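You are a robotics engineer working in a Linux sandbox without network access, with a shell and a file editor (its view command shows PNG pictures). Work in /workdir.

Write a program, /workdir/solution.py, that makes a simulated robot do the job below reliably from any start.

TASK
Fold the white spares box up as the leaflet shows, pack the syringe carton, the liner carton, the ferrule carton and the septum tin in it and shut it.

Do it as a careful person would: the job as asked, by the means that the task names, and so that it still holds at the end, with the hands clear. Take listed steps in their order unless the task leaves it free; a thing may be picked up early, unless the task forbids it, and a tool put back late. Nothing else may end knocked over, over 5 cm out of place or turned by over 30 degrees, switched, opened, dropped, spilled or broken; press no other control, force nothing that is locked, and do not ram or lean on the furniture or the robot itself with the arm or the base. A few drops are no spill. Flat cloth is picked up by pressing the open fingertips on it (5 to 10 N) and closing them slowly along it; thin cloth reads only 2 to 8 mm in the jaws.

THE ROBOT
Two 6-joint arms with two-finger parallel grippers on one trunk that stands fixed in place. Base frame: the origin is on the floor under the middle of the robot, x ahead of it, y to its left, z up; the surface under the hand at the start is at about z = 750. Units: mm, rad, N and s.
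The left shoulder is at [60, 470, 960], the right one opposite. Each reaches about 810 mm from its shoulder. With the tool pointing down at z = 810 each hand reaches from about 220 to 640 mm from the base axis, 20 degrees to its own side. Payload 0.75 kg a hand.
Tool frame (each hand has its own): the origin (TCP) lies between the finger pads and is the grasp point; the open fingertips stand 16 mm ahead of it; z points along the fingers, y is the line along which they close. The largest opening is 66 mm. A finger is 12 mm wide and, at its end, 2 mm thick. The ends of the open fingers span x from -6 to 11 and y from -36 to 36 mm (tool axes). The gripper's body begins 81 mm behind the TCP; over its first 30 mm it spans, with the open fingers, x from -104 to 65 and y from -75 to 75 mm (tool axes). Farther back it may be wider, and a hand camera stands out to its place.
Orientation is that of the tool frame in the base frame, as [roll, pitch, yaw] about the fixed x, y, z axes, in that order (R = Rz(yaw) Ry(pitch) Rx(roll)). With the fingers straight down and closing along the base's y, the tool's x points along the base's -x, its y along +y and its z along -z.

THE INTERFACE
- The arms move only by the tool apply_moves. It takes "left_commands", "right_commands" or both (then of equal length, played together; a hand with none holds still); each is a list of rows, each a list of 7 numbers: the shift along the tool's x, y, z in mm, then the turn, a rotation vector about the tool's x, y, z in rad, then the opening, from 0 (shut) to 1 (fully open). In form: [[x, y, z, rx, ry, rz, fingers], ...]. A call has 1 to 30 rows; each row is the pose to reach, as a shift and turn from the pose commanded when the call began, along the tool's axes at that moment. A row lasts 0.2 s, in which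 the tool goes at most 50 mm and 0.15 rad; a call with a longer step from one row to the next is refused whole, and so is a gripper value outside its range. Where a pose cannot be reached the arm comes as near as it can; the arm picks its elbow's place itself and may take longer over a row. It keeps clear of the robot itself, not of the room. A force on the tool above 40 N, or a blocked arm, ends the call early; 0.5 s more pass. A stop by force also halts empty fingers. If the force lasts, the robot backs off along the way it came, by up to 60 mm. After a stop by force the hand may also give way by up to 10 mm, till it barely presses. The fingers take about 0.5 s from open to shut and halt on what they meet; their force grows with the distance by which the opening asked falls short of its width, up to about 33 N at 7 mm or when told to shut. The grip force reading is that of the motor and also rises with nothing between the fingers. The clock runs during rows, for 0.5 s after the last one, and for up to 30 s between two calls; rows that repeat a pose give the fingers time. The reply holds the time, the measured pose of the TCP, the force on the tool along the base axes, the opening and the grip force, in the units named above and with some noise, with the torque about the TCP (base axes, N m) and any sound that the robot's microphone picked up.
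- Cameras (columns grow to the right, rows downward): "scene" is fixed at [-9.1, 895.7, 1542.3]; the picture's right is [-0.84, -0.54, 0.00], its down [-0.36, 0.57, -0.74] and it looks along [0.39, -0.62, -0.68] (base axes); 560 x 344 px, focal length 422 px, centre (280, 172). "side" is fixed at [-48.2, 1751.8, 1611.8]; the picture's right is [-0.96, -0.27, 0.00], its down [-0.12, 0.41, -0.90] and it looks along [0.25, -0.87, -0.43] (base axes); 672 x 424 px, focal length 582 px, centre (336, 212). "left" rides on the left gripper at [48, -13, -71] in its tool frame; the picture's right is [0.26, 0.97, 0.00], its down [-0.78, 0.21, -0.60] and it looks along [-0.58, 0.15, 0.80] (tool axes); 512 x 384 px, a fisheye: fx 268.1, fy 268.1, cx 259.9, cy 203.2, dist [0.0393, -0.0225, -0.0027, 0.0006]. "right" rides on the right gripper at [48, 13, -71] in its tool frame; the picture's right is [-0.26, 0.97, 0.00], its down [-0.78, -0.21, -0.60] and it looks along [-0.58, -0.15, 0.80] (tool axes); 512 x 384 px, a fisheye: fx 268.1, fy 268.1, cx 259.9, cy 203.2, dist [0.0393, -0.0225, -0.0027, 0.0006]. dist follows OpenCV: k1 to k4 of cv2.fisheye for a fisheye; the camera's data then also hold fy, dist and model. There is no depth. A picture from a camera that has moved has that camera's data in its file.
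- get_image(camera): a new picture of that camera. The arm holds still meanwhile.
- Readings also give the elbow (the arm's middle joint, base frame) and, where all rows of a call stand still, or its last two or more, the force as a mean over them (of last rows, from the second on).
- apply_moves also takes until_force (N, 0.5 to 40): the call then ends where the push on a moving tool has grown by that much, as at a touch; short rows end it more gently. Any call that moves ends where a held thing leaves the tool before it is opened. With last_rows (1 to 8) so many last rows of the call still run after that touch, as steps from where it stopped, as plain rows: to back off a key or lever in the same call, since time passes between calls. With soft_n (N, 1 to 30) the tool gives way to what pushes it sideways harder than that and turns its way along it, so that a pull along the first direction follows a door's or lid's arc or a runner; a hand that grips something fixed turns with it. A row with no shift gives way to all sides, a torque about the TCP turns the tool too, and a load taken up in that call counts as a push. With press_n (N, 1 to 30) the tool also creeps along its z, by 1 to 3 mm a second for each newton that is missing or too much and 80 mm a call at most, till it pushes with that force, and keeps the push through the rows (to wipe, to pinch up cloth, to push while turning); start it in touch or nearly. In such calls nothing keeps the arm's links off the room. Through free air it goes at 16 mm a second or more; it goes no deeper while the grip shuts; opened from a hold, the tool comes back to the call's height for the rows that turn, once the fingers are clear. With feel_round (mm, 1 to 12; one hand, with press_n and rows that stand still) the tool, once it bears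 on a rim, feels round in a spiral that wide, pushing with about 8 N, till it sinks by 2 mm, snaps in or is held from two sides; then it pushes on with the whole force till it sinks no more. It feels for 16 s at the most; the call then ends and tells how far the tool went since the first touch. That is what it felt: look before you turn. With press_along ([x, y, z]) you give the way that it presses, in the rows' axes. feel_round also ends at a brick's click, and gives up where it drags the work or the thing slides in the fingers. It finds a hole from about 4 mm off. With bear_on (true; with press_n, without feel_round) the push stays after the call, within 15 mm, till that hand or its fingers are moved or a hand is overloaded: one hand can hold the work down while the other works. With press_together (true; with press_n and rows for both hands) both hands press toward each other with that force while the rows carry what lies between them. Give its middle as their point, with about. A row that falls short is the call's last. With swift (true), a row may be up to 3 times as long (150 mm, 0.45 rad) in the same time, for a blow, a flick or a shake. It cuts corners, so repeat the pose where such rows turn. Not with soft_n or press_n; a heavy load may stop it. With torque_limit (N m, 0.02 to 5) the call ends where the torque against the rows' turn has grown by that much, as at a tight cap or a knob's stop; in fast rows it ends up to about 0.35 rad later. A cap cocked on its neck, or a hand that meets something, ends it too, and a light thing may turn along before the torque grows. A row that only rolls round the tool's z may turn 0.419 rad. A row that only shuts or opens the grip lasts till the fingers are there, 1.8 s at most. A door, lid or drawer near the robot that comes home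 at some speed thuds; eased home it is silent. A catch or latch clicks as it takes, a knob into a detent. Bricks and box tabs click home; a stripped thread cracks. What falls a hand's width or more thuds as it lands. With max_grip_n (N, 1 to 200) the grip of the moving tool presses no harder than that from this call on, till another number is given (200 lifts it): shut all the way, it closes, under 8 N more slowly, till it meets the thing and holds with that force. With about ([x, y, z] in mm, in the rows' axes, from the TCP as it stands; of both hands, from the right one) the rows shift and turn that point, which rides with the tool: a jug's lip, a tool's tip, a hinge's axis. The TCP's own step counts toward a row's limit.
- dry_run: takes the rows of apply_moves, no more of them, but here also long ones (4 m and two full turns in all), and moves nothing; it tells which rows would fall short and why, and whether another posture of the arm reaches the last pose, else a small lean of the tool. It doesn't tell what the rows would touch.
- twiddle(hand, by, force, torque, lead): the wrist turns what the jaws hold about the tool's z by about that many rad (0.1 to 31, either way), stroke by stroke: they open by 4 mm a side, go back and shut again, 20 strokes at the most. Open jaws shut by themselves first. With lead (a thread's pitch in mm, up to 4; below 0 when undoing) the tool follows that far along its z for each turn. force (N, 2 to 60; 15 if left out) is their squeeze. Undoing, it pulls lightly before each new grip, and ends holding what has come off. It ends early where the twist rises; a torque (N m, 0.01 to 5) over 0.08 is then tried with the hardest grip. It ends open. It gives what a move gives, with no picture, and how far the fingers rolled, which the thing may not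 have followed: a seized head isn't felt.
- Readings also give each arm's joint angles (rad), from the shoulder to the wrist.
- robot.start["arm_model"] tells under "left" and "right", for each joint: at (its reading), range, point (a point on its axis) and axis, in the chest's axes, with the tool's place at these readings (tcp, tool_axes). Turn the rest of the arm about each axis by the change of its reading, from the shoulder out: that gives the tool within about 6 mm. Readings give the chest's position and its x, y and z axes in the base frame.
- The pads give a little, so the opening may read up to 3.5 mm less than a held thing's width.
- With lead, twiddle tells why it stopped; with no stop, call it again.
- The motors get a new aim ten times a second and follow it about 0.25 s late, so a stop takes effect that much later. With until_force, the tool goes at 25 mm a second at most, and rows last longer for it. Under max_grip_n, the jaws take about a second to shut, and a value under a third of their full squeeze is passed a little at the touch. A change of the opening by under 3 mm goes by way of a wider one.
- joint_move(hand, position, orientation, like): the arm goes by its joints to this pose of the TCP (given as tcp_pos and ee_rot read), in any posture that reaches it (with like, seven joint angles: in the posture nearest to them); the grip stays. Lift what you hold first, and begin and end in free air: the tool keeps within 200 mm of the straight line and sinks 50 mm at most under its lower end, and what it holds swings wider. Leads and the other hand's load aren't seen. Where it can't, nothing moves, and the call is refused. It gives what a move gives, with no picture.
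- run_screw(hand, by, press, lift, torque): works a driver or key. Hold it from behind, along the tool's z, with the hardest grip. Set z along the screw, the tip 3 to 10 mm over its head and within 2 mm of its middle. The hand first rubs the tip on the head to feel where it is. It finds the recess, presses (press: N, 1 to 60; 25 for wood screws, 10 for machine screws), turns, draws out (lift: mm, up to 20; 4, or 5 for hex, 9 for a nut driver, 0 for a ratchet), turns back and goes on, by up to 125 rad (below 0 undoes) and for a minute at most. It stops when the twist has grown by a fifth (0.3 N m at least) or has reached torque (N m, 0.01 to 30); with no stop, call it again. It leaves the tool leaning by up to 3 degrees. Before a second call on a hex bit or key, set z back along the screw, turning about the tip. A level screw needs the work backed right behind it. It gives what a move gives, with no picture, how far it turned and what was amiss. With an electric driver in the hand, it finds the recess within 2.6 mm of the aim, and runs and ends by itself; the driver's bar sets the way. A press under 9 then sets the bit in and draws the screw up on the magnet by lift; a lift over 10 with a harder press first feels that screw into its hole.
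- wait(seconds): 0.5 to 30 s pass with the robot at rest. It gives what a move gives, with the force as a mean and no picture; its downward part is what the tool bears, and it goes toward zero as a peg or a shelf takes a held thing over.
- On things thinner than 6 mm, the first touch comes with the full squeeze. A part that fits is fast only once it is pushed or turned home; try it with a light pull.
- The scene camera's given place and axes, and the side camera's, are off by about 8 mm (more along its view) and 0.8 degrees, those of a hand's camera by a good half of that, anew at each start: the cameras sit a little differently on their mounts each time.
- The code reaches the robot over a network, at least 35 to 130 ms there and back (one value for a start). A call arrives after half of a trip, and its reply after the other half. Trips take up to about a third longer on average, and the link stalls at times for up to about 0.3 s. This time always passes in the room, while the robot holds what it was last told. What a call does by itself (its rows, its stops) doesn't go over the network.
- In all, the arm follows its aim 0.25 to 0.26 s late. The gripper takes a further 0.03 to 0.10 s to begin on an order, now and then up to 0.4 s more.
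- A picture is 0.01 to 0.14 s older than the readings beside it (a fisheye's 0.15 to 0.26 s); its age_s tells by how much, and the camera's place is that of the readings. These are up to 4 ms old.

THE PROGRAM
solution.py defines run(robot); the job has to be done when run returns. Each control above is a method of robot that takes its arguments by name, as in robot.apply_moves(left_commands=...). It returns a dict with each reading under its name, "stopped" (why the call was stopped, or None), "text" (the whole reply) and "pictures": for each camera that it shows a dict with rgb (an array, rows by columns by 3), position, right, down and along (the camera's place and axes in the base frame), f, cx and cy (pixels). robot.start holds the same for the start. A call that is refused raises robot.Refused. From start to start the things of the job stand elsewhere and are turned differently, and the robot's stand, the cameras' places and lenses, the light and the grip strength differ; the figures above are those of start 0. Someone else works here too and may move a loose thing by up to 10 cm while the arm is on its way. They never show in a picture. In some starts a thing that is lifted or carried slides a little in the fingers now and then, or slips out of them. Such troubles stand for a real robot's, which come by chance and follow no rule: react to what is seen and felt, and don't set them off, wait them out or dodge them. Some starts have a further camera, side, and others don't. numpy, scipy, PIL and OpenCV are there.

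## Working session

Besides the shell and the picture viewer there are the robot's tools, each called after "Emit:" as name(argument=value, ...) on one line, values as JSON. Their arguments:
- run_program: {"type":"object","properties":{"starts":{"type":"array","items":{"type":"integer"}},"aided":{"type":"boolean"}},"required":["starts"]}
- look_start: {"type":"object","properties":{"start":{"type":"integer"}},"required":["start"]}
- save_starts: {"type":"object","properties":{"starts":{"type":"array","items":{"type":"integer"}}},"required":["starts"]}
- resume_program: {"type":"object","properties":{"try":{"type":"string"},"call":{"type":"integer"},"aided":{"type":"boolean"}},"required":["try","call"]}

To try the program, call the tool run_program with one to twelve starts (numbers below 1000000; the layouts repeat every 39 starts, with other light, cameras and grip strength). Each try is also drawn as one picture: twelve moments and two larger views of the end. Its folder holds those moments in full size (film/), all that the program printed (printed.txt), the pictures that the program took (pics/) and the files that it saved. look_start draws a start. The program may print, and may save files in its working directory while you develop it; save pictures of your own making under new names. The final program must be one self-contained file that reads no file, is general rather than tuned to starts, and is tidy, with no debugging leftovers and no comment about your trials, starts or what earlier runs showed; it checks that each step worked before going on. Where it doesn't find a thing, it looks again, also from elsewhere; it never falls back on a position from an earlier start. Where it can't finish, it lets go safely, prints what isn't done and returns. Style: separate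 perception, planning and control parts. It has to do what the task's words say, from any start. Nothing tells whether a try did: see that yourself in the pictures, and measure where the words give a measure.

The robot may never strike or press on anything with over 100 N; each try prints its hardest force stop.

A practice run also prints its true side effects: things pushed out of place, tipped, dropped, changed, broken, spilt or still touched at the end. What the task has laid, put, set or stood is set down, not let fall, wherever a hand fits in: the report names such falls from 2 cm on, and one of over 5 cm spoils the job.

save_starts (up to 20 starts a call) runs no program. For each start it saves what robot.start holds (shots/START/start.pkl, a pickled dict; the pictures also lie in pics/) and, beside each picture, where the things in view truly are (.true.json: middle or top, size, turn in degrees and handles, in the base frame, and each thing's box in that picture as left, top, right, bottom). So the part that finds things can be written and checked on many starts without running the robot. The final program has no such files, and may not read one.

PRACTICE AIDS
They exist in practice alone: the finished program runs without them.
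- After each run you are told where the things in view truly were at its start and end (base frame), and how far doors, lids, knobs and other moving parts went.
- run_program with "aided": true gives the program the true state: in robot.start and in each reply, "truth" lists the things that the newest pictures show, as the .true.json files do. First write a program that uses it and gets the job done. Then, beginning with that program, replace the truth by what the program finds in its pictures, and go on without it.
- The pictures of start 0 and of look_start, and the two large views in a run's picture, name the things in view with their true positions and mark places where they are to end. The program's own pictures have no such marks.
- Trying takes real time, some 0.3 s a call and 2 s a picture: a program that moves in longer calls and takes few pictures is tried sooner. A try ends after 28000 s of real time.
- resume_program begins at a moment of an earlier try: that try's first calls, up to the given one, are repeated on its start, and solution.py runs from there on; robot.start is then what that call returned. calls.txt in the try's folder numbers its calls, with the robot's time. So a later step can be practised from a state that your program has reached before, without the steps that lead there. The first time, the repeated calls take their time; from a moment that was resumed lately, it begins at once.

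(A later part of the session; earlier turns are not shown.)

```bash
cd /workdir; cat new/j_lid.py new/k_pack.py new/y_job.py new/c_model.py
```

```text
class Lid(Folder):
    """The right hand holds the box by its front wall while the left one raises the back and creases the wings and the flap."""

    def pin_box(self):
        def on_ridge(x, z, push=0.0):
            return Crease(self.floor, "front", -1, along=-55).step(xz(x, z), SLANT, 0.5, push=push)

        if not self.right.aim.push:
            self.bring_to(self.bench.place_for_lid(), 25)
            self.robot.go(self.right, on_ridge(20, 110))
            self.robot.travel(self.right, [on_ridge(-15, 64)], speed=80)
            self.robot.move(self.right, [on_ridge(-15, 53, 15)], speed=25, rest=1)

    def unpin_box(self):
        self.robot.move(self.right, [self.right.aim.raised(12), self.right.aim.raised(30).drawn_back(40)], speed=80)

    def see(self, **folds):
        self.look(self.left, lambda: self.in_box((0, 215, 260), (0, -0.4, -1), Y), **folds)

    def square_ear(self, name):
        """The back wall only stands upright if the ears are out of its way."""
        def turn():
            self.pin_box()
            self.roll(name, 160, 5, 95)

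        self.until(lambda: self.look_at_ear(name) > 88, turn, 3, "turn a back ear in")

    def lift_by_flap(self):
        arm, robot = self.left, self.robot
        upright = ({"back": 45, "lid": 30, "flap": 20}, {"back": 88, "lid": 35, "flap": 0})
        resting = {"back": 44, "lid": 16, "flap": 20}

        def pinch():
            self.pin_box()
            self.pinch("flap")

        self.pin_box()
        if self.angle("back") > 6:
            grip = self.take("flap", lambda grip: [grip.step()] + grip.path(*upright))
            steps = grip.path(*upright)
        else:
            self.until(lambda: self.look_at_flap("flap", 60) > self.RAISED, pinch, 8, "lift the lid's flap")
            self.pin_box()
            self.fork(self.crease("flap", range(-20, 51, 10))())
            grip = Grip.taken(self.floor, {**self.tracker.angles(), "back": 0, "lid": 0, "flap": 90 + self.FORK_TILT}, "flap", arm.aim.T)
            steps = grip.path({"flap": 88}, {"back": 5, "lid": 18, "flap": 67}, *upright)
        robot.move(arm, steps, speed=80, turn=20, rest=1, carrying=True)
        robot.wait(4)
        robot.move(arm, Grip(grip.floor, upright[1], "flap", grip.held).path(resting), speed=80, turn=25, rest=1)
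        for name, angle in resting.items():
            self.tracker.expect(name, angle, 5)
        self.release(arm, 30)

    def raise_back(self):
        def raised():
            self.see(back=(40, 25, 12, 0), lid=(12, 0), flap=(20, 45))
            return self.angle("back") > 33

        for name in ("ear_lb", "ear_rb"):
            self.square_ear(name)
        self.until(raised, self.lift_by_flap, 4, "raise the back wall", act_first=True)

    def fold_wing(self, name):
        """A wing that leans outward would catch on the side wall."""
        def folded():
            self.see(**{name: (90, 75, 60, 40, 20, 0), "flap": (-5, 15)})
            return self.angle(name) > 87

        def fold():
            self.pin_box()
            self.roll(name, 171, 10, 94)

        self.until(folded, fold, 4, "fold a wing in", act_first=True)

    def fold_flap(self):
        """The flap is to stay springy, for it holds the lid shut by pressing on the front wall."""
        def folded():
            self.see(flap=(55, 40, 20, 0))
            return self.angle("flap") > 44

        def fold():
            self.pin_box()
            back = self.angle("back")
            bent, resting = {"back": back - 15, "flap": 100}, {"back": back, "flap": 55}
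            grip = self.take("flap", lambda grip: [grip.step()] + grip.path(bent))
            self.robot.move(self.left, grip.path(bent), rest=1)
            self.robot.wait(3)
            self.robot.move(self.left, Grip(grip.floor, {**grip.angles, **bent}, "flap", grip.held).path(resting))
            self.tracker.expect("flap", 55, 5)
            self.release(self.left, 30)

        self.until(folded, fold, 3, "fold the lid's flap", act_first=True)

    def fold_wings_and_flap(self):
        for name in ("wing_l", "wing_r"):
            self.fold_wing(name)
        self.fold_flap()
        self.unpin_box()
        self.park(self.right)


class Closer(Lid):
    """The left hand pushes the back up and the lid over from behind; the right hand backs the box,
    tucks the flap in behind the front wall and presses the lid down."""

    FOLDS = ("back", "lid", "flap")
    OPEN = [(60, 20, 55), (48, 14, 50), (75, 40, 55), (85, 55, 60)]
    DOWN = [(89, 92, 88), (89, 80, 98), (89, 68, 108), (89, 88, 58)]

    def __init__(self, robot, bench):
        super().__init__(robot, bench)
        self.has_failed = False

    def plan(self):
        return Closing(self.floor, self.tracker.angles())

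    def tip_lid(self, plan):
        left, right, robot, steps = self.left, self.right, self.robot, plan.pushing_up()
        robot.go(right, plan.in_front(-110, 100, 45))
        robot.travel(right, [plan.in_front(-100, 42, 45)], speed=80)
        robot.travel(right, [plan.in_front(-86.5, 42, 45)], speed=40)
        robot.go(left, steps[0])
        robot.move(left, steps[1:-2], speed=65, rest=1)
        robot.move(left, steps[-2:], speed=40, turn=15, rest=1)
        caught = np.linalg.norm(left.pose[:3, 3] - left.aim.T[:3, 3]) > 14
        if caught:
            robot.move(left, steps[::-1], speed=65, turn=25)
        robot.move(right, [plan.in_front(-125, 55), plan.in_front(-130, 100)], speed=80, rest=1)
        return not caught

    def tuck_flap(self, plan):
        left, right, robot = self.left, self.right, self.robot
        robot.travel(right, [plan.on_flap(64, self.angle("flap"), 8)], speed=60)
        robot.move(right, [plan.on_flap(64, 70), plan.in_front(-75, 86), plan.in_front(-62, 82)], speed=25, rest=1)
        for y, z, tilt in ((-61, 72, 33), (-62, 63, 27)):
            robot.move_both({right: [plan.in_front(y, z)], left: [plan.behind(84, 35, tilt)]}, speed=15, turn=10, rest=1)
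        robot.move(right, [plan.in_front(-85, 68), plan.in_front(-100, 100)], speed=40)
        robot.move(left, [plan.behind(84, 35, 20), plan.behind(83, 35, 17)], speed=40, turn=15, rest=1)
        robot.move(right, [plan.in_front(-66, 80)], speed=60)
        robot.move(right, [plan.in_front(-66, 56, push=9)], speed=25, rest=2)
        robot.move(left, [plan.behind(83, 35, 25), plan.behind(100, 40, 35), plan.behind(110, 140, 35)], speed=50, turn=20)
        robot.move(right, [plan.in_front(-66, 68), plan.in_front(-110, 130)], speed=40)

    def press_down(self):
        """Finishes a lid whose flap is in, but not all the way."""
        self.robot.go(self.left, self.in_box((0, -45, 130), -Z, X))
        self.robot.move(self.left, [self.in_box((0, -55, 56), -Z, X, push=9)], speed=30, rest=2)
        self.robot.move(self.left, [self.in_box((0, -55, 130), -Z, X)], speed=60)

    def close(self):
        if self.angle("back") + self.angle("lid") > 150:
            return self.press_down()
        if self.has_failed:
            self.fold_wings_and_flap()
        self.has_failed = True
        self.look(self.left, lambda: self.in_box((0, -20, 215), -Z, Y))
        plan = self.plan()
        if min(self.bench.ease(self.right, [plan.in_front(-62, 56)]), self.bench.ease(self.left, plan.pushing_up())) < 0.2:
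            self.bring_to(self.bench.place_for_closing())
            plan = self.plan()
        if self.tip_lid(plan):
            self.tuck_flap(plan)

    def things_show(self):
        """The green carton does not count, for the lid has a green label."""
        self.robot.go(self.left, self.in_box((0, -40, 230), (-0.2, 0, -1), Y))
        shot = self.robot.shot(self.left)
        fits = [find_thing(shot, thing, self.bench) for thing in THINGS[1:]]
        return any(fit and np.linalg.norm(fit[0].middle - self.floor[:2, 3]) < 140 for fit in fits)

    def is_shut(self):
        """Whether the lid stays down with the hands off it. From a front corner the walls show as well as the lid."""
        self.park(self.right)
        is_open = self.things_show()
        guesses = [dict(zip(self.FOLDS, state)) for state in (self.OPEN if is_open else self.DOWN)]
        for name, angle in guesses[0].items():
            self.tracker.expect(name, angle, 4)
        self.look(self.left, lambda: self.in_box((0, -20, 215), -Z, Y) if is_open else self.in_box((-105, -130, 140), (0.1, 0.45, -1), Y),
                  8.0, guesses)
        return not is_open and self.angle("back") + self.angle("lid") > 174

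    def shut(self):
        self.until(self.is_shut, self.close, 4, "shut the lid", act_first=True)


# =====================================================================================
# Control: packing
# =====================================================================================

class Packer(Worker):
    """The left hand lays the things into the box; the right hand brings it those that lie out of its reach."""

    WHOLE = 3.5     # a thing that is seen whole fits its outline within so many mm

    def __init__(self, robot, bench):
        super().__init__(robot, bench)
        self.places = {}

    def plan(self, thing):
        return Packing(self.bench, self.tracker.poses(), [patch for other, patch in self.places.items() if other is not thing])

    def is_in_box(self, thing):
        return thing in self.places and self.plan(thing).inside.holds(self.places[thing], -4)

    def survey(self, thing):
        """Looks for a thing, at first on the tray and then all over the bench, and notes where the others lie."""
        spots = [self.bench.tray.middle + shift for shift in ((0, 0), (-40, 70), (40, -70), (70, 40), (-50, -110))]
        spots += [self.floor[:2, 3], (430, 60), (330, 120), (470, 250), (330, 380), (430, -200), (330, -330)]
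        self.places.pop(thing, None)
        misfits = dict.fromkeys(self.places, self.WHOLE)
        for count, (x, y) in enumerate(spots):
            arm = self.left if y > 0 else self.right
            stands = [Step(tool_pose((max(x - 30, 290), y, z), -Z, Y), FULL_OPENING) for z in (1000, 960, 930)]
            self.park(self.left if arm is self.right else self.right)
            self.robot.go(arm, next((stand for stand in stands if self.bench.ease(arm, [stand]) > 0.1), stands[-1]))
            shot = self.robot.shot(arm)
            for other in THINGS:
                fit = find_thing(shot, other, self.bench)
                if fit and fit[1] < misfits.get(other, np.inf):
                    self.places[other], misfits[other] = fit
            if misfits.get(thing, np.inf) < self.WHOLE + count and (len(self.places) == len(THINGS) or count > 1):
                return
        if thing not in self.places:
            raise Trouble(f"the {thing.name} was not found")

    def locate(self, arm, thing, hold, turn):
        """Looks at a thing from above the hold on it, from several places if need be, till all of it is seen."""
        fits = []
        for height, aside in ((70, 20), (100, 45), (60, 0), (130, 20)):
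            before = self.places[thing]
            above = hold.step(before, turn, FULL_OPENING).raised(height)
            stand = Step(above.T @ pose(None, aside * X), FULL_OPENING)
            self.robot.go(arm, stand if self.bench.ease(arm, [stand]) > 0 else above)
            fit = find_thing(self.robot.shot(arm), thing, self.bench)
            if fit:
                fit[0].yaw = before.yaw + (0 if thing.is_round else wrap(fit[0].yaw - before.yaw, 180))
                fits.append(fit)
                self.places[thing] = min(fits, key=lambda fit: fit[1])[0]
                if fit[1] < self.WHOLE:
                    return
        if not fits:
            del self.places[thing]
            raise Trouble(f"the {thing.name} is no longer where it was")

    def pick(self, arm, thing, hold, turn):
        """Takes a thing up; False if it was found to lie otherwise than planned for."""
        robot, planned = self.robot, self.places[thing]
        self.locate(arm, thing, hold, turn)
        now = self.places[thing]
        if np.linalg.norm(now.middle - planned.middle) > 20 or abs(now.yaw - planned.yaw) > 12 or np.any(now.size != planned.size):
            return False
        around = hold.around(now, turn, 7)
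        robot.travel(arm, [around.raised(mm) for mm in (45, 28)], speed=120)
        robot.move(arm, [around], speed=50, rest=1)
        robot.open(arm, 0)
        if abs(arm.width + 1.5 - hold.width) > 4:
            raise Trouble(f"no hold on the {thing.name}")
        arm.load = apply(inv(around.T), now.outline(False))
        robot.move(arm, [Step(around.T, 0).raised(34)], speed=90)
        return True

    def set_down(self, arm, hold, turn, place):
        self.robot.travel(arm, [hold.step(place, turn, 0).raised(mm) for mm in (arm.aim.T[2, 3] - hold.step(place, turn, 0).T[2, 3], 24)], speed=70)
        self.robot.move(arm, [Step(hold.step(place, turn, 0).T, 0, 3)], speed=30, rest=1)
        arm.load = None
        self.robot.open(arm, hold.width + 5)
        self.robot.move(arm, [Step(arm.aim.T, hold.width + 5).raised(mm) for mm in (24, 75)], speed=90)

    def transfer(self, arm, thing, goal):
        """Takes a thing to the place that goal gives. Should that go wrong with the thing in hand, it is put back."""
        origin = self.places[thing]
        merit, hold, taking, setting = self.plan(thing).transfer(arm, thing, origin, goal())
        if merit < -0.5:
            raise Trouble(f"the {arm.side} arm cannot get at the {thing.name}")
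        self.park(self.right if arm is self.left else self.left)
        if not self.pick(arm, thing, hold, taking):
            return False
        try:
            if arm is self.left:
                self.look(arm, lambda: hold.step(goal(), setting, 0).raised(68))
            else:
                self.robot.go(arm, hold.step(goal(), setting, 0).raised(40))
            self.set_down(arm, hold, setting, goal())
        except Trouble:
            self.put_back(arm, thing, hold, taking)
            raise
        self.places[thing] = goal()
        return True

    def put_back(self, arm, thing, hold, turn):
        try:
            if arm.load is not None and arm.width > hold.width - 8:
                self.robot.go(arm, hold.step(self.places[thing], turn, 0).raised(40))
                self.set_down(arm, hold, turn, self.places[thing])
            else:
                self.places.pop(thing)
        finally:
            arm.load = None

    def lay_in(self, thing):
        def slot():
            return self.plan(thing).slot(thing, self.places[thing].size)

        for _ in range(5):
            if thing not in self.places:
                self.survey(thing)
            if self.is_in_box(thing):
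                return
            plan, origin = self.plan(thing), self.places[thing]
            if plan.transfer(self.left, thing, origin, slot())[0] > 0.25 or origin.middle[1] > 130:
                if self.transfer(self.left, thing, slot):
                    return
            else:
                spot = plan.handover((self.right, self.left), thing, origin)
                self.transfer(self.right, thing, lambda: spot)

    def see_inside(self):
        """Looks into the box, a second time from elsewhere if a thing that was laid there does not show."""
        unseen = {thing for thing in THINGS if self.is_in_box(thing)}
        for point, along in (((0, 0, 150), (-0.3, 0, -1)), ((-30, 30, 190), (-0.1, -0.1, -1))):
            self.look(self.left, lambda: self.in_box(point, along, Y))
            shot = self.robot.shot(self.left)
            for thing in THINGS:
                fit = find_thing(shot, thing, self.bench)
                if fit and self.plan(thing).inside.distance(fit[0].corners()).min() < 0:
                    self.places[thing] = fit[0]
                    unseen.discard(thing)
            if not unseen:
                return
        for thing in unseen:
            del self.places[thing]

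    def pack(self):
        def packed(thing):
            self.see_inside()
            return self.is_in_box(thing)

        def distance(thing):
            return np.linalg.norm(self.places[thing].middle - self.left.chain.shoulder[:2]) if thing in self.places else np.inf

        self.until(lambda: self.places, lambda: self.survey(THINGS[0]), 2, "find the things to pack")
        for thing in sorted(THINGS, key=distance):
            self.until(lambda: packed(thing), lambda: self.lay_in(thing), 5, f"pack the {thing.name}", act_first=True)
        for thing in THINGS:
            if not self.is_in_box(thing):
                self.until(lambda: packed(thing), lambda: self.lay_in(thing), 3, f"pack the {thing.name}")


# =====================================================================================
# The job
# =====================================================================================

def stages(robot, bench):
    survey, folder, front, lid, packer, closer = (part(robot, bench) for part in (Survey, Folder, FrontWall, Lid, Packer, Closer))
    return [("setting the cameras", survey.settle_cameras), ("finding the blank", survey.find_blank),
            ("finding the bench's edge", survey.find_edge), ("finding the tray", survey.find_tray),
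            ("folding the sides and ears", folder.fold_sides_and_ears), ("locking the front wall", front.fold),
            ("raising the back wall", lid.raise_back), ("folding the wings and the flap", lid.fold_wings_and_flap),
            ("packing the four things", packer.pack), ("shutting the lid", closer.shut)]


def carry_out(worker, aim, stage):
    """Does a stage of the job, with a second go after letting everything loose; tells whether it worked."""
    for _ in range(2):
        try:
            stage()
            return True
        except Trouble as trouble:
            print(f"Trouble in {aim}: {trouble}")
            worker.let_go()
    return False


def run(robot):
    robot, bench = Robot(robot), Workplace()
    todo = stages(robot, bench)
    while todo and carry_out(Worker(robot, bench), *todo[0]):
        todo.pop(0)
    print("Not done: " + ", ".join(aim for aim, _ in todo) if todo else "The box is folded, packed and shut.")


# =====================================================================================
# The box: panels of the blank in the floor's frame (x to its right, y to its back, z up)
# =====================================================================================

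TABLE_Z = 750.0
CARD = 2.9          # thickness of the card


class Panel:
    def __init__(self, parent, outline, hinge=None, outward=None):
        """The outline is convex; the hinge is a point of the crease, outward leads away from it."""
        self.parent = parent
        self.outline = np.array(outline, float)
        if cv2.contourArea(self.outline.astype(np.float32), True) < 0:
            self.outline = self.outline[::-1]
        sides = np.roll(self.outline, -1, 0) - self.outline
        self.normals = np.c_[sides[:, 1], -sides[:, 0]] / np.linalg.norm(sides, axis=1)[:, None]
        self.offsets = (self.normals * self.outline).sum(1)
        if parent:
            self.hinge, self.outward = vec(*hinge, CARD / 2), vec(*outward, 0)
            self.axis = np.cross(self.outward, Z)
            self.length = float((self.outline @ outward).max() - np.dot(hinge, outward))

    def outside(self, xy):
        """How far points of the panel's plane lie beyond its outline."""
        return (xy @ self.normals.T - self.offsets).max(-1)


def _blank():
    def across(*half):
        return list(half) + [(-x, y) for x, y in reversed(half)]

    panels = {"floor": Panel(None, across((91.5, -81.5), (91.5, 81.5))),
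              "front": Panel("floor", across((92.5, -134.7), (92.5, -81.5)), (0, -81.5), (0, -1)),
              "top": Panel("front", across((89, -141.5), (89, -134.7)), (0, -134.7), (0, -1)),
              "inner": Panel("top", across((85.5, -191.3), (88.5, -141.5)), (0, -141.5), (0, -1)),
              "back": Panel("floor", across((92, 81.5), (92, 135)), (0, 81.5), (0, 1)),
              "lid": Panel("back", across((87.5, 135), (87.5, 288)), (0, 135), (0, 1)),
              "flap": Panel("lid", across((83.5, 288), (71.5, 333.5)), (0, 288), (0, 1))}
    ear = [(95, 78), (142.5, 78), (142, 121.5), (133, 137.7), (95, 137.7)]
    wing = [(87.5, 142.3), (101, 146.7), (112, 156.7), (124, 173.3), (132.5, 191.7), (132.5, 265.7), (87.5, 282)]
    for s, tag in ((-1, "l"), (1, "r")):
        side = [(s * x, y) for x, y in ((91.5, -78), (144.7, -78), (144.7, 78), (91.5, 78))]
        panels["side_" + tag] = Panel("floor", side, (s * 91.5, 0), (s, 0))
        for e, end in ((-1, "f"), (1, "b")):
            panels["ear_" + tag + end] = Panel("side_" + tag, [(s * x, e * y) for x, y in ear], (s * 118, e * 78), (0, e))
        panels["wing_" + tag] = Panel("lid", [(s * x, y) for x, y in wing], (s * 87.5, 212), (s, 0))
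    return panels


PANELS = _blank()
NAMES = list(PANELS)
HINGES = NAMES[1:]


def carried_by(hinge, name):
    while name and name != hinge:
        name = PANELS[name].parent
    return name == hinge


def panel_poses(floor, angles):
    """Pose of every panel's flat coordinates, from the floor's pose and the folds' angles."""
    poses = {"floor": floor}
    for name in HINGES:
        p = PANELS[name]
        poses[name] = poses[p.parent] @ turn_about(p.hinge, p.axis, angles.get(name, 0.0))
    return poses


def finger_corners(opening, side):
    """Corners of the last 30 mm of a finger in the tool's frame; side is the sign of its y."""
    half = opening / 2
    return np.array([(x, side * (half + y), TIP) for x in (-2.2, 7.45) for y in (0, 2.4)]
                    + [(x, side * (half + y), TIP - 30) for x in (-12.75, 13.75) for y in (2.85, 14.6)])


class Thing:
    """A thing to pack: its size, its colour and its slot on the box's floor."""

    def __init__(self, name, size, hues, chroma, slot, is_round=False):
        self.name, self.size, self.slot, self.is_round = name, size, slot, is_round
        self.hues, self.chroma = hues, chroma


THINGS = [Thing("syringe carton", (135, 30, 20), (132, 188), 0.075, (0, -36)),
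          Thing("liner carton", (92, 36, 18), (208, 240), 0.21, (-35, 8)),
          Thing("ferrule carton", (50, 36, 18), (36, 60), 0.24, (2, 53)),
          Thing("septum tin", (44, 44, 20), (-18, 16), 0.22, (47, 14), is_round=True)]
```

```bash
cd /workdir; cat new/f_plan.py new/z_dev.py; cat tq tr mk
```

```text
# =====================================================================================
# Planning: the tool's paths, and places for the box that both arms can work at
# =====================================================================================

TIP_MIDDLE = 2.6                    # the middle of the fingertips along the tool's x
INNER, MIDDLE, OUTER = -1, 0, 1     # which fingertip a point is meant for
DECK_X, DECK_Z = 192.0, 822.0       # front and top of the robot's own deck
FREE_DEPTH = 372.0                  # from the bench's near edge to the leaflet and the glassware
BODY_POINTS = 25                    # the last so many of a hand's points lie on the gripper's body
SLANT = -48.0                       # the right hand's tilt at the front wall


class Step:
    """A pose for the tool to pass, with the fingers' opening in mm (None: as before).
    Where it bears on something, it is to push down with that many newtons."""

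    def __init__(self, T, opening=None, push=0.0):
        self.T, self.opening, self.push = T, opening, push

    def raised(self, mm):
        return Step(pose(None, mm * Z) @ self.T, self.opening)

    def drawn_back(self, mm):
        return Step(self.T @ pose(None, -mm * Z), self.opening)


def xz(x, z):
    return vec(x, 0, z)


def tool_pose(point, along, closing, opening=0.0, finger=MIDDLE, flip=1):
    """The pose that has a fingertip at the point; the OUTER finger is the one on the closing axis' far side."""
    z = unit(along)
    y = flip * unit(np.asarray(closing, float) - z * (z @ closing))
    R = np.c_[np.cross(y, z), y, z]
    return pose(R, np.asarray(point, float) - R @ (TIP_MIDDLE, flip * finger * opening / 2, TIP))


def spring_back(held):
    """The angle at which a crease comes to rest after it was held at an angle."""
    return 0.62 * max(held - 11.0, 0.0)


class Crease:
    """Paths in the plane across a level crease: x leads out along the flat flap and z up, from the hinge's axis.
    A tool with a positive tilt leans over the panel that the flap hangs on; lean tips it along the crease."""

    def __init__(self, floor, name, flip=1, along=0.0, lean=0.0):
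        p = PANELS[name]
        across = np.cross(Z, p.outward)
        self.frame = floor @ pose(np.c_[p.outward, across, Z], p.hinge + along * across)
        self.name, self.length, self.flip, self.lean = name, p.length, flip, lean

    @staticmethod
    def on_flap(angle, r, outside=0.0):
        return xz(r * cos(angle) + outside * sin(angle), r * sin(angle) - outside * cos(angle))

    def tool(self, point, tilt, opening=0.0, finger=MIDDLE):
        along = xz(sin(tilt), -cos(tilt)) * cos(self.lean) + Y * sin(self.lean)
        return self.frame @ tool_pose(point, along, xz(cos(tilt), sin(tilt)), opening, finger, self.flip)

    def step(self, point, tilt, opening=0.0, finger=MIDDLE, push=0.0):
        return Step(self.tool(point, tilt, opening, finger), opening, push)

    def fingertips(self, T, opening):
        """Where the inner and the outer fingertip of a tool's pose lie."""
        return apply(inv(self.frame) @ T, [(TIP_MIDDLE, k * self.flip * opening / 2, TIP) for k in (INNER, OUTER)])


class Grip:
    """A hold on a panel, given as the tool's pose in the blank's flat coordinates."""

    def __init__(self, floor, angles, name, held):
        self.floor, self.angles, self.name, self.held = floor, dict(angles), name, held

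    @classmethod
    def at(cls, floor, angles, name, point, along, flip):
        return cls(floor, angles, name, tool_pose((*point, CARD / 2), (*along, 0), Z, flip=flip))

    @classmethod
    def taken(cls, floor, angles, name, T):
        return cls(floor, angles, name, inv(panel_poses(floor, angles)[name]) @ T)

    def step(self, angles=None, opening=0.0, push=0.0):
        return Step(panel_poses(self.floor, {**self.angles, **(angles or {})})[self.name] @ self.held, opening, push)

    def path(self, *keys, push=0.0):
        """Steps that take the folds from their angles through each set of new ones."""
        steps, last = [], self.angles
        for key in keys:
            count = int(max(abs(key[h] - last[h]) for h in key) / 9) + 1
            steps += [self.step({**last, **{h: last[h] + t * (key[h] - last[h]) for h in key}}, 0.0, push)
                      for t in np.arange(1, count + 1) / count]
            last = {**last, **key}
        return steps


def grips_on(floor, angles, name):
    """The ways to hold an upright side, an ear, a wing or the raised lid's flap, each with its demerit."""
    panel = PANELS[name]
    s = np.sign(panel.hinge[0])
    if name.startswith("side"):
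        ways = [((s * 130, 0), (-s * cos(lean), sin(lean)), abs(lean)) for lean in (0, -15, 15)]
    elif name.startswith("ear"):
        ways = [((s * 128.5, panel.hinge[1] + 39 * panel.outward[1]), (-s, 0), 0)]
    elif name.startswith("wing"):
        ways = [((s * 125.5, 256), (-s * sin(lean), -cos(lean)), abs(lean - 20)) for lean in (0, 10, 20, 30)]
    else:
        ways = [((0, 319), (sin(lean), -cos(lean)), abs(lean)) for lean in (0, -15, 15)]
    return [(Grip.at(floor, angles, name, point, along, flip), cost) for point, along, cost in ways for flip in (1, -1)]


def front_point(front, top, inner, r, outside=0.0):
    """A point of the inner wall, r from its hinge, in the plane across the front wall's crease."""
    return (Crease.on_flap(front, PANELS["front"].length) + Crease.on_flap(front + top, PANELS["top"].length)
            + Crease.on_flap(front + top + inner, r, outside))


def hand_points(opening):
    """Points on the fingers and on the front of the gripper's body, in the tool's frame."""
    fingers = [(x, s * (opening / 2 + y), TIP - back) for s in (-1, 1)
               for x, y, back in ((TIP_MIDDLE, 1, 0), (0, 8, 20), (0, 12, 45), (0, 12, 70))]
    return np.array(fingers + [(x, y, -81) for x in (-104, -62, -20, 22, 65) for y in (-75, -38, 0, 38, 75)], float)


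def box_points(poses, names=NAMES):
    """Points all over the box, or over some of its panels, some 20 mm apart."""
    points = []
    for name in names:
        panel = PANELS[name]
        low, high = panel.outline.min(0), panel.outline.max(0)
        grid = np.meshgrid(*[np.linspace(a, b, int((b - a) / 20) + 2) for a, b in zip(low, high)], [CARD / 2])
        points.append(apply(poses[name], np.stack(grid, -1).reshape(-1, 3)))
    return np.vstack(points)


class Workplace:
    """What stands round the box, and what follows from it for paths and places."""

    def __init__(self):
        self.edge, self.tray = DECK_X, None

    @property
    def far(self):
        return self.edge + FREE_DEPTH

    def has_room_at(self, point):
        """Whether a point lies on the free part of the bench."""
        return self.edge - 25 < point[0] < self.far + 25 and -520 < point[1] < 660

    def level_at(self, point):
        return TRAY_FLOOR if self.tray.beyond([point]).max() < 0 else 0.0

    def clearance(self, arm, step):
        """How far the hand keeps from the deck, the bench, its own arm's foot and the things at the back."""
        p = apply(step.T, hand_points(step.opening or 0.0))
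        deck = np.maximum(p[:, 0] - DECK_X, p[:, 2] - DECK_Z)
        foot = np.linalg.norm(p[:, :2] - arm.chain.shoulder[:2], axis=1) - 105
        back = self.far + 0.55 * (p[:, 2] - TABLE_Z) - p[:, 0]
        return min(deck.min(), foot.min(), back.min(), p[-BODY_POINTS:, 2].min() - TABLE_Z + 10)

    def ease(self, arm, steps):
        """How comfortably an arm follows a path: up to 1, and below 0 where it cannot."""
        q, joints, wrist = arm.posture(steps[0].T), np.pi, np.pi
        for step in steps:
            q = None if q is None else arm.eye.joints(step.T, q)
            if q is None:
                return -2.0
            joints, wrist = min(joints, arm.chain.margin(q), (q[2] - 0.35) / 2), min(wrist, abs(q[4]))
        room = min(self.clearance(arm, step) for step in steps)
        return min((joints - 0.02) / 0.25, 0.3 + wrist / 0.4, room / 15, 1.0)

    def choose(self, arm, ways, path):
        """Of some ways, each with its demerit, the number of the one whose path suits the arm best."""
        merits = [self.ease(arm, path(way)) - cost / 100 for way, cost in ways]
        if max(merits) < -1:
            raise Trouble(f"the {arm.side} arm has no room for the move")
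        return int(np.argmax(merits))

    def clear_of_tray(self, x, y, yaw, half_width, front, gap):
        """The first place from y on at which the box, reaching so far to its front, keeps a gap to the tray."""
        def footprint(y):
            return Patch(apply(flat_pose(x, y, 0, yaw), (0, (100 - front) / 2, 0)), yaw, (2 * half_width, 100 + front, 0))

        while self.tray and self.tray.gap(footprint(y)) < gap:
            y += 2.0
        return x, y, yaw

    def place_for_right_side(self, yaw):
        """The flat blank can be dragged, but not turned."""
        reach = box_points(panel_poses(flat_pose(0, 0, 0, yaw), {}))[:, 0].max()
        return self.clear_of_tray(min(min(self.edge + 170, 420) + max(yaw - 12, 0), self.far - reach - 5), 290, yaw, 130, 192, 10)

    def place_for_left_side(self):
        return self.clear_of_tray(np.clip(self.edge + 175, 425, 440), 305, 0.0, 130, 192, 10)

    def place_for_ears(self):
        x = np.clip(self.edge + 165, 400, self.far - 148)
        return self.clear_of_tray(x, x - 110, 0.0, 110, 192, 10)

    def place_for_front(self, angle):
        """A place as near to the right arm as the tray allows, with the front wall at an angle."""
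        x, front, gap = (382, 192, 32) if angle < 13 else (362, 85 + 26 / np.tan(np.radians(angle)), 8)
        return self.clear_of_tray(max(self.edge + 112, x), 235, -10.0, 93, front, gap)

    def place_for_lid(self):
        return self.clear_of_tray(np.clip(self.edge + 135, 390, self.far - 138), 225, -5.0, 93, 85, 12)

    def place_for_closing(self):
        return self.clear_of_tray(max(self.edge + 108, 345), 215, -5.0, 93, 85, 8)


def way_through_air(arm, target, obstacles):
    """Steps to a target with the joints turning evenly, lifted where the hand would come near the box or the bench."""
    q0, q1 = arm.q_aim, arm.posture(target.T)
    if arm.chain.margin(q1) < 0.01:
        raise Trouble(f"the {arm.side} arm cannot reach {target.T[:3, 3].round()}")
    count = int(max(np.abs(q1 - q0).max() / 0.12, np.linalg.norm(target.T[:3, 3] - arm.aim.T[:3, 3]) / 18)) + 1
    poses = [arm.eye.tool(q0 + t * (q1 - q0)) for t in np.linspace(0, 1, count + 1)]
    hand, needed = hand_points(max(target.opening, arm.aim.opening)), []
    if arm.load is not None:
        hand = np.vstack([hand, arm.load])
    for T in poses:
        p = apply(T, hand)
        near = np.linalg.norm(p[:, None, :2] - obstacles[None, :, :2], axis=2) < 32
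        below = np.where(near, obstacles[None, :, 2] + 14, TABLE_Z + 45).max(1, initial=TABLE_Z + 45)
        needed.append(T[2, 3] + (below - p[:, 2]).max())
    needed = ndimage.maximum_filter1d(needed, 3)
    heights = np.minimum(np.maximum.accumulate(needed), np.maximum.accumulate(needed[::-1])[::-1])
    return [Step(T, arm.aim.opening if k == 0 else target.opening).raised(max(h - T[2, 3], 0.0))
            for k, (T, h) in enumerate(zip(poses, heights))] + [target]


class Hold:
    """A way to hold a thing from above: across its width or its length, with the fingers tilted in their own plane."""

    def __init__(self, size, across, tilt):
        self.width, self.tilt = size[across], tilt
        turn = rot(Z, 0 if across else 90)
        along = turn @ xz(sin(tilt), -cos(tilt))
        height = max(size[2] - 22, 4.5) + 4.8 * sin(abs(tilt))
        self.T = tool_pose(height * Z + 8 * along * (1, 1, 0), along, turn @ Y)

    def step(self, patch, turn, opening):
        """The hold on a thing that lies as the patch does, or turned into itself."""
        return Step(patch.pose @ pose(rot(Z, turn)) @ self.T, opening)

    def around(self, patch, turn, gap):
        return self.step(patch, turn, min(self.width + 2 * gap, FULL_OPENING))


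class Packing:
    """Where things are to go and how they are held, given the box and where the other things lie."""

    WALLS = [((0, -78), (183, 10)), ((-62, 78), (60, 8)), ((62, 78), (60, 8)), ((-92, 0), (4, 163)), ((92, 0), (4, 163))]
    FINGER = [(0, 2.4, 5), (8, 5.6, 7), (15, 8.5, 9), (30, 14.6, 13), (48, 19, 14), (70, 24, 15)]

    def __init__(self, bench, poses, others):
        self.bench, self.floor, self.others = bench, poses["floor"], others
        self.walls = [self.in_box(middle, 0, (*size, 55), 0.0) for middle, size in self.WALLS]
        self.inside = self.in_box((0, 2), 0, (180, 150, 55), 0.0)
        self.lid = box_points(poses, ("lid", "wing_l", "wing_r", "flap"))

    def in_box(self, middle, yaw, size, base=CARD):
        return Patch(apply(self.floor, (*middle, 0)), yaw_of(self.floor) + yaw, size, base)

    def room(self, step):
        """How far the hand keeps from the box and the other things."""
        fingers = [(k * x, s * (step.opening / 2 + y), TIP - back) for back, y, x in self.FINGER for k in (-1, 0, 1) for s in (-1, 1)]
        points = apply(step.T, np.vstack([fingers, hand_points(step.opening)[-BODY_POINTS:]]))
        to_lid = np.linalg.norm(points[:, None] - self.lid, axis=2).min() - 14
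        return min([to_lid] + [block.distance(points).min() for block in self.walls + self.others])

    def best_turn(self, arm, thing, hold, patch, gap):
        """Of the turns of a thing into itself the one that suits the arm best, after its merit."""
        def merit(turn):
            step = hold.around(patch, turn, gap)
            ease = self.bench.ease(arm, [step, step.raised(75)])
            return ease if ease < 0 else min(ease, 0.8 + min(self.room(step), 2) / 10)

        return max((merit(turn), turn) for turn in range(0, 360, 18 if thing.is_round else 180))

    def transfer(self, arm, thing, origin, goal):
        """The best way to take a thing to a goal: merit, hold, turn at the origin, turn at the goal."""
        ways = []
        for across in (1,) if thing.is_round or origin.size[0] > 56 else (1, 0):
            for tilt in (0, -10, 10, -20, 20, -30, 30, -40, 40):
                hold = Hold(origin.size, across, tilt)
                taking, setting = self.best_turn(arm, thing, hold, origin, 6), self.best_turn(arm, thing, hold, goal, 2.5)
                ways.append((min(taking[0], setting[0]) - abs(tilt) / 100, hold, taking[1], setting[1]))
        return max(ways, key=lambda way: way[0])

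    def slot(self, thing, size):
        """A thing's place in the box: its own slot, or the nearest free one, or else on top of the others."""
        shifts = sorted(itertools.product(range(-100, 101, 4), repeat=2), key=lambda d: np.hypot(*d))
        for shift in shifts:
            middle = np.add(thing.slot, shift)
            if np.all(np.abs(middle - (0, 8)) + np.divide(size[:2], 2) <= (82, 64)):
                patch = self.in_box(middle, 0, size)
                if all(patch.gap(other) > 1 for other in self.others):
                    return patch
        patch = self.in_box((0, 0), 0, size)
        patch.base = max(other.base + other.size[2] for other in self.others if patch.gap(other) < 2)
        return patch

    def handover(self, arms, thing, origin):
        """A free place, on the tray or beside it, to which the one arm can bring a thing for the other."""
        spots = itertools.product(np.arange(self.bench.edge + 40, 480, 15), range(-100, 141, 15), range(0, 180, 30))
        tray, best = self.bench.tray, (-np.inf, None)
        for x, y, yaw in sorted(spots, key=lambda s: np.hypot(s[0] - 330, 1.5 * (s[1] - 10))):
            spot = origin.at((x, y), yaw, self.bench.level_at((x, y, 0)))
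            on_level = spot.corners()[:, 0].min() > self.bench.edge + 15 and (tray.holds(spot, 18) or tray.gap(spot) > 18)
            if on_level and all(spot.gap(other) > 16 for other in self.others) and self.inside.gap(spot) > 40:
                there = self.transfer(arms[0], thing, origin, spot)[0]
                merit = there if there < best[0] else min(there, self.transfer(arms[1], thing, spot, self.slot(thing, origin.size))[0])
                best = max(best, (merit, spot), key=lambda option: option[0])
                if merit > 0.45:
                    break
        if best[0] < 0:
            raise Trouble(f"no place to hand the {thing.name} over")
        return best[1]


class Closing:
    """Steps of both hands for shutting the lid, in the box's plane of symmetry."""

    def __init__(self, floor, angles):
        self.floor, self.slope = floor, angles["back"] + 0.75 * angles["lid"]

    def behind(self, y, z, tilt, finger=INNER):
        """The open left hand, one finger above the other; the lower one is the inner."""
        T = tool_pose((0, y, z), (0, -sin(tilt), -cos(tilt)), (0, -cos(tilt), sin(tilt)), FULL_OPENING, finger, -1)
        return Step(self.floor @ T, FULL_OPENING)

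    def in_front(self, y, z, tilt=50, push=0.0):
        """The open right hand, its fingers abreast."""
        T = tool_pose((0, y, z), (0, sin(tilt), -cos(tilt)), X, flip=-1)
        return Step(self.floor @ T, FULL_OPENING, push)

    def on_flap(self, lid, flap, gap=0.0):
        T = panel_poses(pose(), {"back": 90, "lid": lid, "flap": flap})["flap"]
        outward = -T[:3, 2]
        return self.in_front(*(apply(T, (0, 318, 0)) + outward * (gap + 4.8 * abs(outward @ (0, cos(50), sin(50)))))[1:])

    def pushing_up(self):
        """The upper finger slides down the lid's back till the back wall stands; then the hand tips the lid over."""
        def under_lid(slope, r):
            y, z = Crease.on_flap(slope, r, 4)[::2]
            return self.behind(81.5 + y, z, 55 if slope < 60 else 58, OUTER)

        start = self.slope - 10
        sliding = [under_lid(slope, r) for slope, r in ((60, 163), (72, 143)) if slope > start + 2]
        return ([under_lid(start - 4, 235), under_lid(start, 228), under_lid(start + 2, 188)] + sliding + [under_lid(85, 118)]
                + [self.behind(y, 35, tilt) for y, tilt in ((100, 58), (86, 58), (85, 48), (85, 39))])


import pickle, time, sys, os, traceback
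np.set_printoptions(suppress=True, linewidth=200)
SHORT = {'left side': 'side_l', 'right side': 'side_r', 'front wall': 'front', 'wall top': 'top', 'inner wall': 'inner', 'back wall': 'back', 'lid': 'lid', 'lid flap': 'flap',
         'left lid wing': 'wing_l', 'right lid wing': 'wing_r', 'left front ear': 'ear_lf', 'left back ear': 'ear_lb', 'right front ear': 'ear_rf', 'right back ear': 'ear_rb'}
LONG = {v: k for k, v in SHORT.items()}
ABBR = dict(side_l='sl', side_r='sr', front='f', top='t', inner='i', back='b', lid='l', flap='fl', wing_l='wl', wing_r='wr', ear_lf='lf', ear_lb='lb', ear_rf='rf', ear_rb='rb')
START = int(os.getcwd().split('start')[-1].split('_')[0]) if 'start' in os.getcwd() else 0
V = START // 39
class Logged:
    def __init__(s, robot):
        s._r = robot; s.start = robot.start; s.Refused = robot.Refused; s.log = [('start', {}, robot.start)]; s.truth = {}; s.n = 0; s.clock = 0; s.cpu = 0; s.shown = {}
        s.take(robot.start)
    def take(s, r):
        s.clock = r.get('clock', s.clock)
        for t in r.get('truth') or []:
            s.truth[t['name'].replace('white spares box', 'box').replace('box ', '')] = (s.n, t)
    def __getattr__(s, k):
        f = getattr(s._r, k)
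        def g(**a):
            if s.n > MOST: raise RuntimeError('too many calls')
            r = f(**a); s.n += 1; s.log.append((k, a, r if k == 'get_image' else {**r, 'pictures': None})); s.take(r); return r
        return g
def where(depth=2):
    names = []
    for f in traceback.extract_stack()[:-depth][::-1]:
        if f.name not in ('_took', '_order', '_play', 'move_both', 'move', 'travel', '<lambda>', 'took', 'open', 'press', 'see_box', 'seen') and len(names) < 2: names.append(f.name)
    return '<'.join(names)
def tstr(L):
    b = L.truth.get('box'); out = ''
    if b: out = f"{b[1]['centre'][0]:.0f},{b[1]['centre'][1]:.0f},{b[1]['centre'][2] - 751:.0f},y{b[1]['yaw']:.0f}" + ('' if b[0] == L.n else '?')
    for k, h in SHORT.items():
        if k in L.truth:
            a = round(L.truth[k][1]['now'])
            if a != L.shown.get(h, 0): out += f" {ABBR[h]}={a}"; L.shown[h] = a
    return out
def instrument(R):
    L, tr = R.robot, R.tracker; took, see = R._took, tr.see_box; last = {}
    def _took(reply):
        took(reply); B = inv(tr.floor()); s = ''
        for arm in R.arms.values():
            p = apply(B @ arm.pose, (2.6, 0, TIP)); key = (*p.round(0), round(arm.width))
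            if key != last.get(arm.side) or arm.aim.push: s += f"{arm.side[0].upper()}({p[0]:.0f},{p[1]:.1f},{p[2]:.1f} w{arm.width:.1f} g{arm.squeeze:.0f} F{arm.force[2]:.0f}) "
            last[arm.side] = key
        print(L.n, f"{L.clock:.0f}s", where(), s + '|', tstr(L), *[l for l in reply['text'].split('\n') if l.startswith('heard')], ('STOP ' + reply['stopped'][:90]) if reply['stopped'] else '')
    def seen(view, side, near, guesses=({},)):
        pickle.dump(dict(x=tr.belief.x, P=tr.belief.P, side=side, near=near, guesses=guesses, n=L.n), open(f'see_{L.n}.pkl', 'wb'))
        t = time.process_time(); ok = see(view, side, near, guesses); B = tr.floor(); s = ''
        b = L.truth.get('box')
        if b: s = f"d({B[0, 3] - b[1]['centre'][0]:.0f},{B[1, 3] - b[1]['centre'][1]:.0f},y{yaw_of(B) - b[1]['yaw']:.0f})"
        for h, a in tr.angles().items():
            t0 = L.truth.get(LONG[h]); true = t0[1]['now'] if t0 else None
            if h in guesses[0] or (true is not None and abs(a - true) > 4): s += f" {ABBR[h]}{a:.0f}" + (f"/{true:.0f}" + ('' if t0[0] == L.n else '?') + ('!!' if abs(a - true) > 4 else '') if t0 else '')
        print(L.n, 'SEE', where(), side[0], 'ok' if ok else 'FAIL', f"{tr.quality[0]:.0f} {tr.quality[1]:.2f} {time.process_time() - t:.1f}s at {B[0, 3]:.0f},{B[1, 3]:.0f},y{yaw_of(B):.0f}", s); return ok
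    R._took, tr.see_box = _took, seen
    global find_thing
    find = find_thing
    def found(shot, thing, bench):
        fit = find(shot, thing, bench); t = L.truth.get(thing.name)
        if fit and where().split('<')[0] != 'survey' or fit and fit[1] < 4: print(L.n, 'THING', thing.name[:4], fit[0].middle.round(), f"y{fit[0].yaw % 180:.0f} w{fit[0].size[1]:.0f} m{fit[1]:.1f}", t and (fit[0].middle - t[1]['centre'][:2]).round(), t and f"z{t[1]['centre'][2]:.0f} tilt{t[1].get('tilt')}", apply(inv(tr.floor()), (*fit[0].middle, 0))[:2].round())
        return fit
    find_thing = found
    pick = Packer.pick
    def picked(s, arm, thing, hold, turn):
        print(L.n, 'PICK', arm.side, thing.name, 'width', hold.width, 'tilt', round(np.degrees(np.arccos(-hold.T[2, 2]))), 'turn', turn); return pick(s, arm, thing, hold, turn)
    Packer.pick = picked
def save_state(R, bench, tag):
    d = dict(x=R.tracker.belief.x, P=R.tracker.belief.P, start={k: v for k, v in R.robot.start.items() if k != 'pictures'}, truth=R.robot.truth, n=R.robot.n, clicks=R.clicks,
             edge=bench.edge, tray=bench.tray and (bench.tray.middle, bench.tray.yaw, bench.tray.size),
             arms={s: dict(command=a.command, aim=(a.aim.T, a.aim.opening, a.aim.push), q_aim=a.q_aim, way=a.way, learnt=a.learnt) for s, a in R.arms.items()})
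    pickle.dump(d, open(f'state_{tag}.pkl', 'wb')); print('STATE', tag, 'call', R.robot.n, f"{R.robot.clock:.0f}s cpu {time.process_time():.0f} real {time.time() - T0:.0f}")
def load_state(L, path):
    d = pickle.load(open(path, 'rb')); now = L.start; L.start = {**d['start'], **now}; R = Robot(L); bench = Workplace()
    R.tracker.belief.x, R.tracker.belief.P = d['x'], d['P']; L.truth = {**d['truth'], **L.truth}; L.n = d['n']; R.clicks = d['clicks']
    bench.edge, bench.tray = d['edge'], d['tray'] and Patch(*d['tray'])
    for s, a in R.arms.items():
        a.__dict__.update(d['arms'][s]); a.aim = Step(*a.aim)
    return R, bench
RESUME, LAST, T0, MOST = None, None, time.time(), 950
def run(robot):
    global RESUME, LAST
    sys.stdout = open('more.txt', 'w', buffering=1)
    if isinstance(RESUME, dict): RESUME = None if robot.start['clock'] < 1 else RESUME[START]
    if isinstance(LAST, tuple): LAST = LAST[bool(RESUME)]
    L = Logged(robot); R, bench = load_state(L, RESUME) if RESUME else (Robot(L), Workplace()); instrument(R)
    tags = 'cameras blank edge tray ears front back wings pack shut'.split(); todo = [(t, s) for t, (_, s) in zip(tags, stages(R, bench))]
    if RESUME: todo = todo[tags.index(RESUME.split('state_')[1][:-4]) + 1:]
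    try:
        for tag, stage in todo:
            if not carry_out(Worker(R, bench), tag, stage): raise Trouble('gave up ' + tag)
            save_state(R, bench, tag)
            if tag == 'tray':
                t = L.truth.get('grey picking tray'); print('BENCH edge', round(bench.edge), 'tray', bench.tray.middle, bench.tray.yaw, t and (t[1]['centre'], t[1]['yaw'] % 180))
            if tag == LAST: break
        print('DONE')
    except Trouble as e: print('TROUBLE', e)
    except Exception: print('CRASH', traceback.format_exc())
    finally: pickle.dump(L.log, open('log.pkl', 'wb'))
#!/usr/bin/env python3
# tq RUN START FROM TO : compact trace
import sys,re,os
run,start,a,b=sys.argv[1],sys.argv[2],int(sys.argv[3]),int(sys.argv[4])
W=int(os.environ.get('W',150)); SKIP=os.environ.get('SKIP','go let_go jump wait release').split()
on=False; last={}; box=None; carry={}
for line in open(f'/workdir/runs/{run}_start{start}/more.txt'):
    line=line.rstrip(); m=re.match(r'(\d+) ',line)
    if m: on=a<=int(m.group(1))<=b
    if not on: continue
    m=re.match(r'(\d+) \d+s (\w+)\S* (.*)\| (\S*)(.*)',line)
    if not m:
        line=re.sub(r' at \d+,-?\d+,y-?\d+','',line); line=re.sub(r' \d+\.\ds','',line); line=line.replace('look<','').replace(' ok','')
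        print(line[:W]); continue
    n,name,hands,bx,rest=m.groups(); out=''
    angles=dict(re.findall(r'(\w+)=(-?\d+)',rest.split('STOP')[0])); carry.update(angles); rest=re.sub(r' ?\w+=-?\d+','',rest)
    if name in SKIP and 'STOP' not in rest and 'heard' not in rest: continue
    for h,x,y,z,w,g,F in re.findall(r'([LR])\((\S+),(\S+),(\S+) w(\S+) g(\S+) F(\S+)\)',hands):
        v=[float(t) for t in (x,y,z,w,F)]
        if h not in last or max(abs(p-q)*k for p,q,k in zip(v,last[h],(1,1,1,1,.5)))>2.4:
            last[h]=v; out+=f"{h}({v[0]:.0f},{v[1]:.0f},{v[2]:.0f} w{v[3]:.0f}"+(f" g{g}" if float(g)>1 else '')+f" F{F}) "
    v=[float(t) for t in re.findall(r'-?\d+',bx)]
    if v and (box is None or max(abs(p-q) for p,q in zip(v,box))>2): box=v; out+='@'+bx+' '
    out+=' '.join(f'{k}{v}' for k,v in carry.items() if k not in os.environ.get('HIDE','sl rf lb rb').split()); carry={}
    rest=re.sub(r'stopped in row \d+ ','',rest).replace('the force on the tool passed its limit','force')[:40]
    if out.strip() or rest.strip(): print((f'{n} {name[:9]} {out}{rest}')[:W])
#!/bin/bash
# tr RUN START FROM TO
awk -v a=$3 -v b=$4 '($1+0>=a && $1+0<=b) {p=1} ($1+0>b) {p=0} p' /workdir/runs/$1_start$2/more.txt | sed -E "${KEEPR:-s/R\([^)]*w6[56][^)]*\) //}; s/<[a-z_]*//" | cut -c1-${W:-140}
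#!/bin/bash
# mk [python lines to append]
cd /workdir; cat new/[a-y]_*.py new/z_dev.py > solution.py; for l in "$@"; do if [ -f "$l" ]; then cat "$l"; else echo "$l"; fi; done >> solution.py; python3 -m py_compile solution.py && echo ok
```

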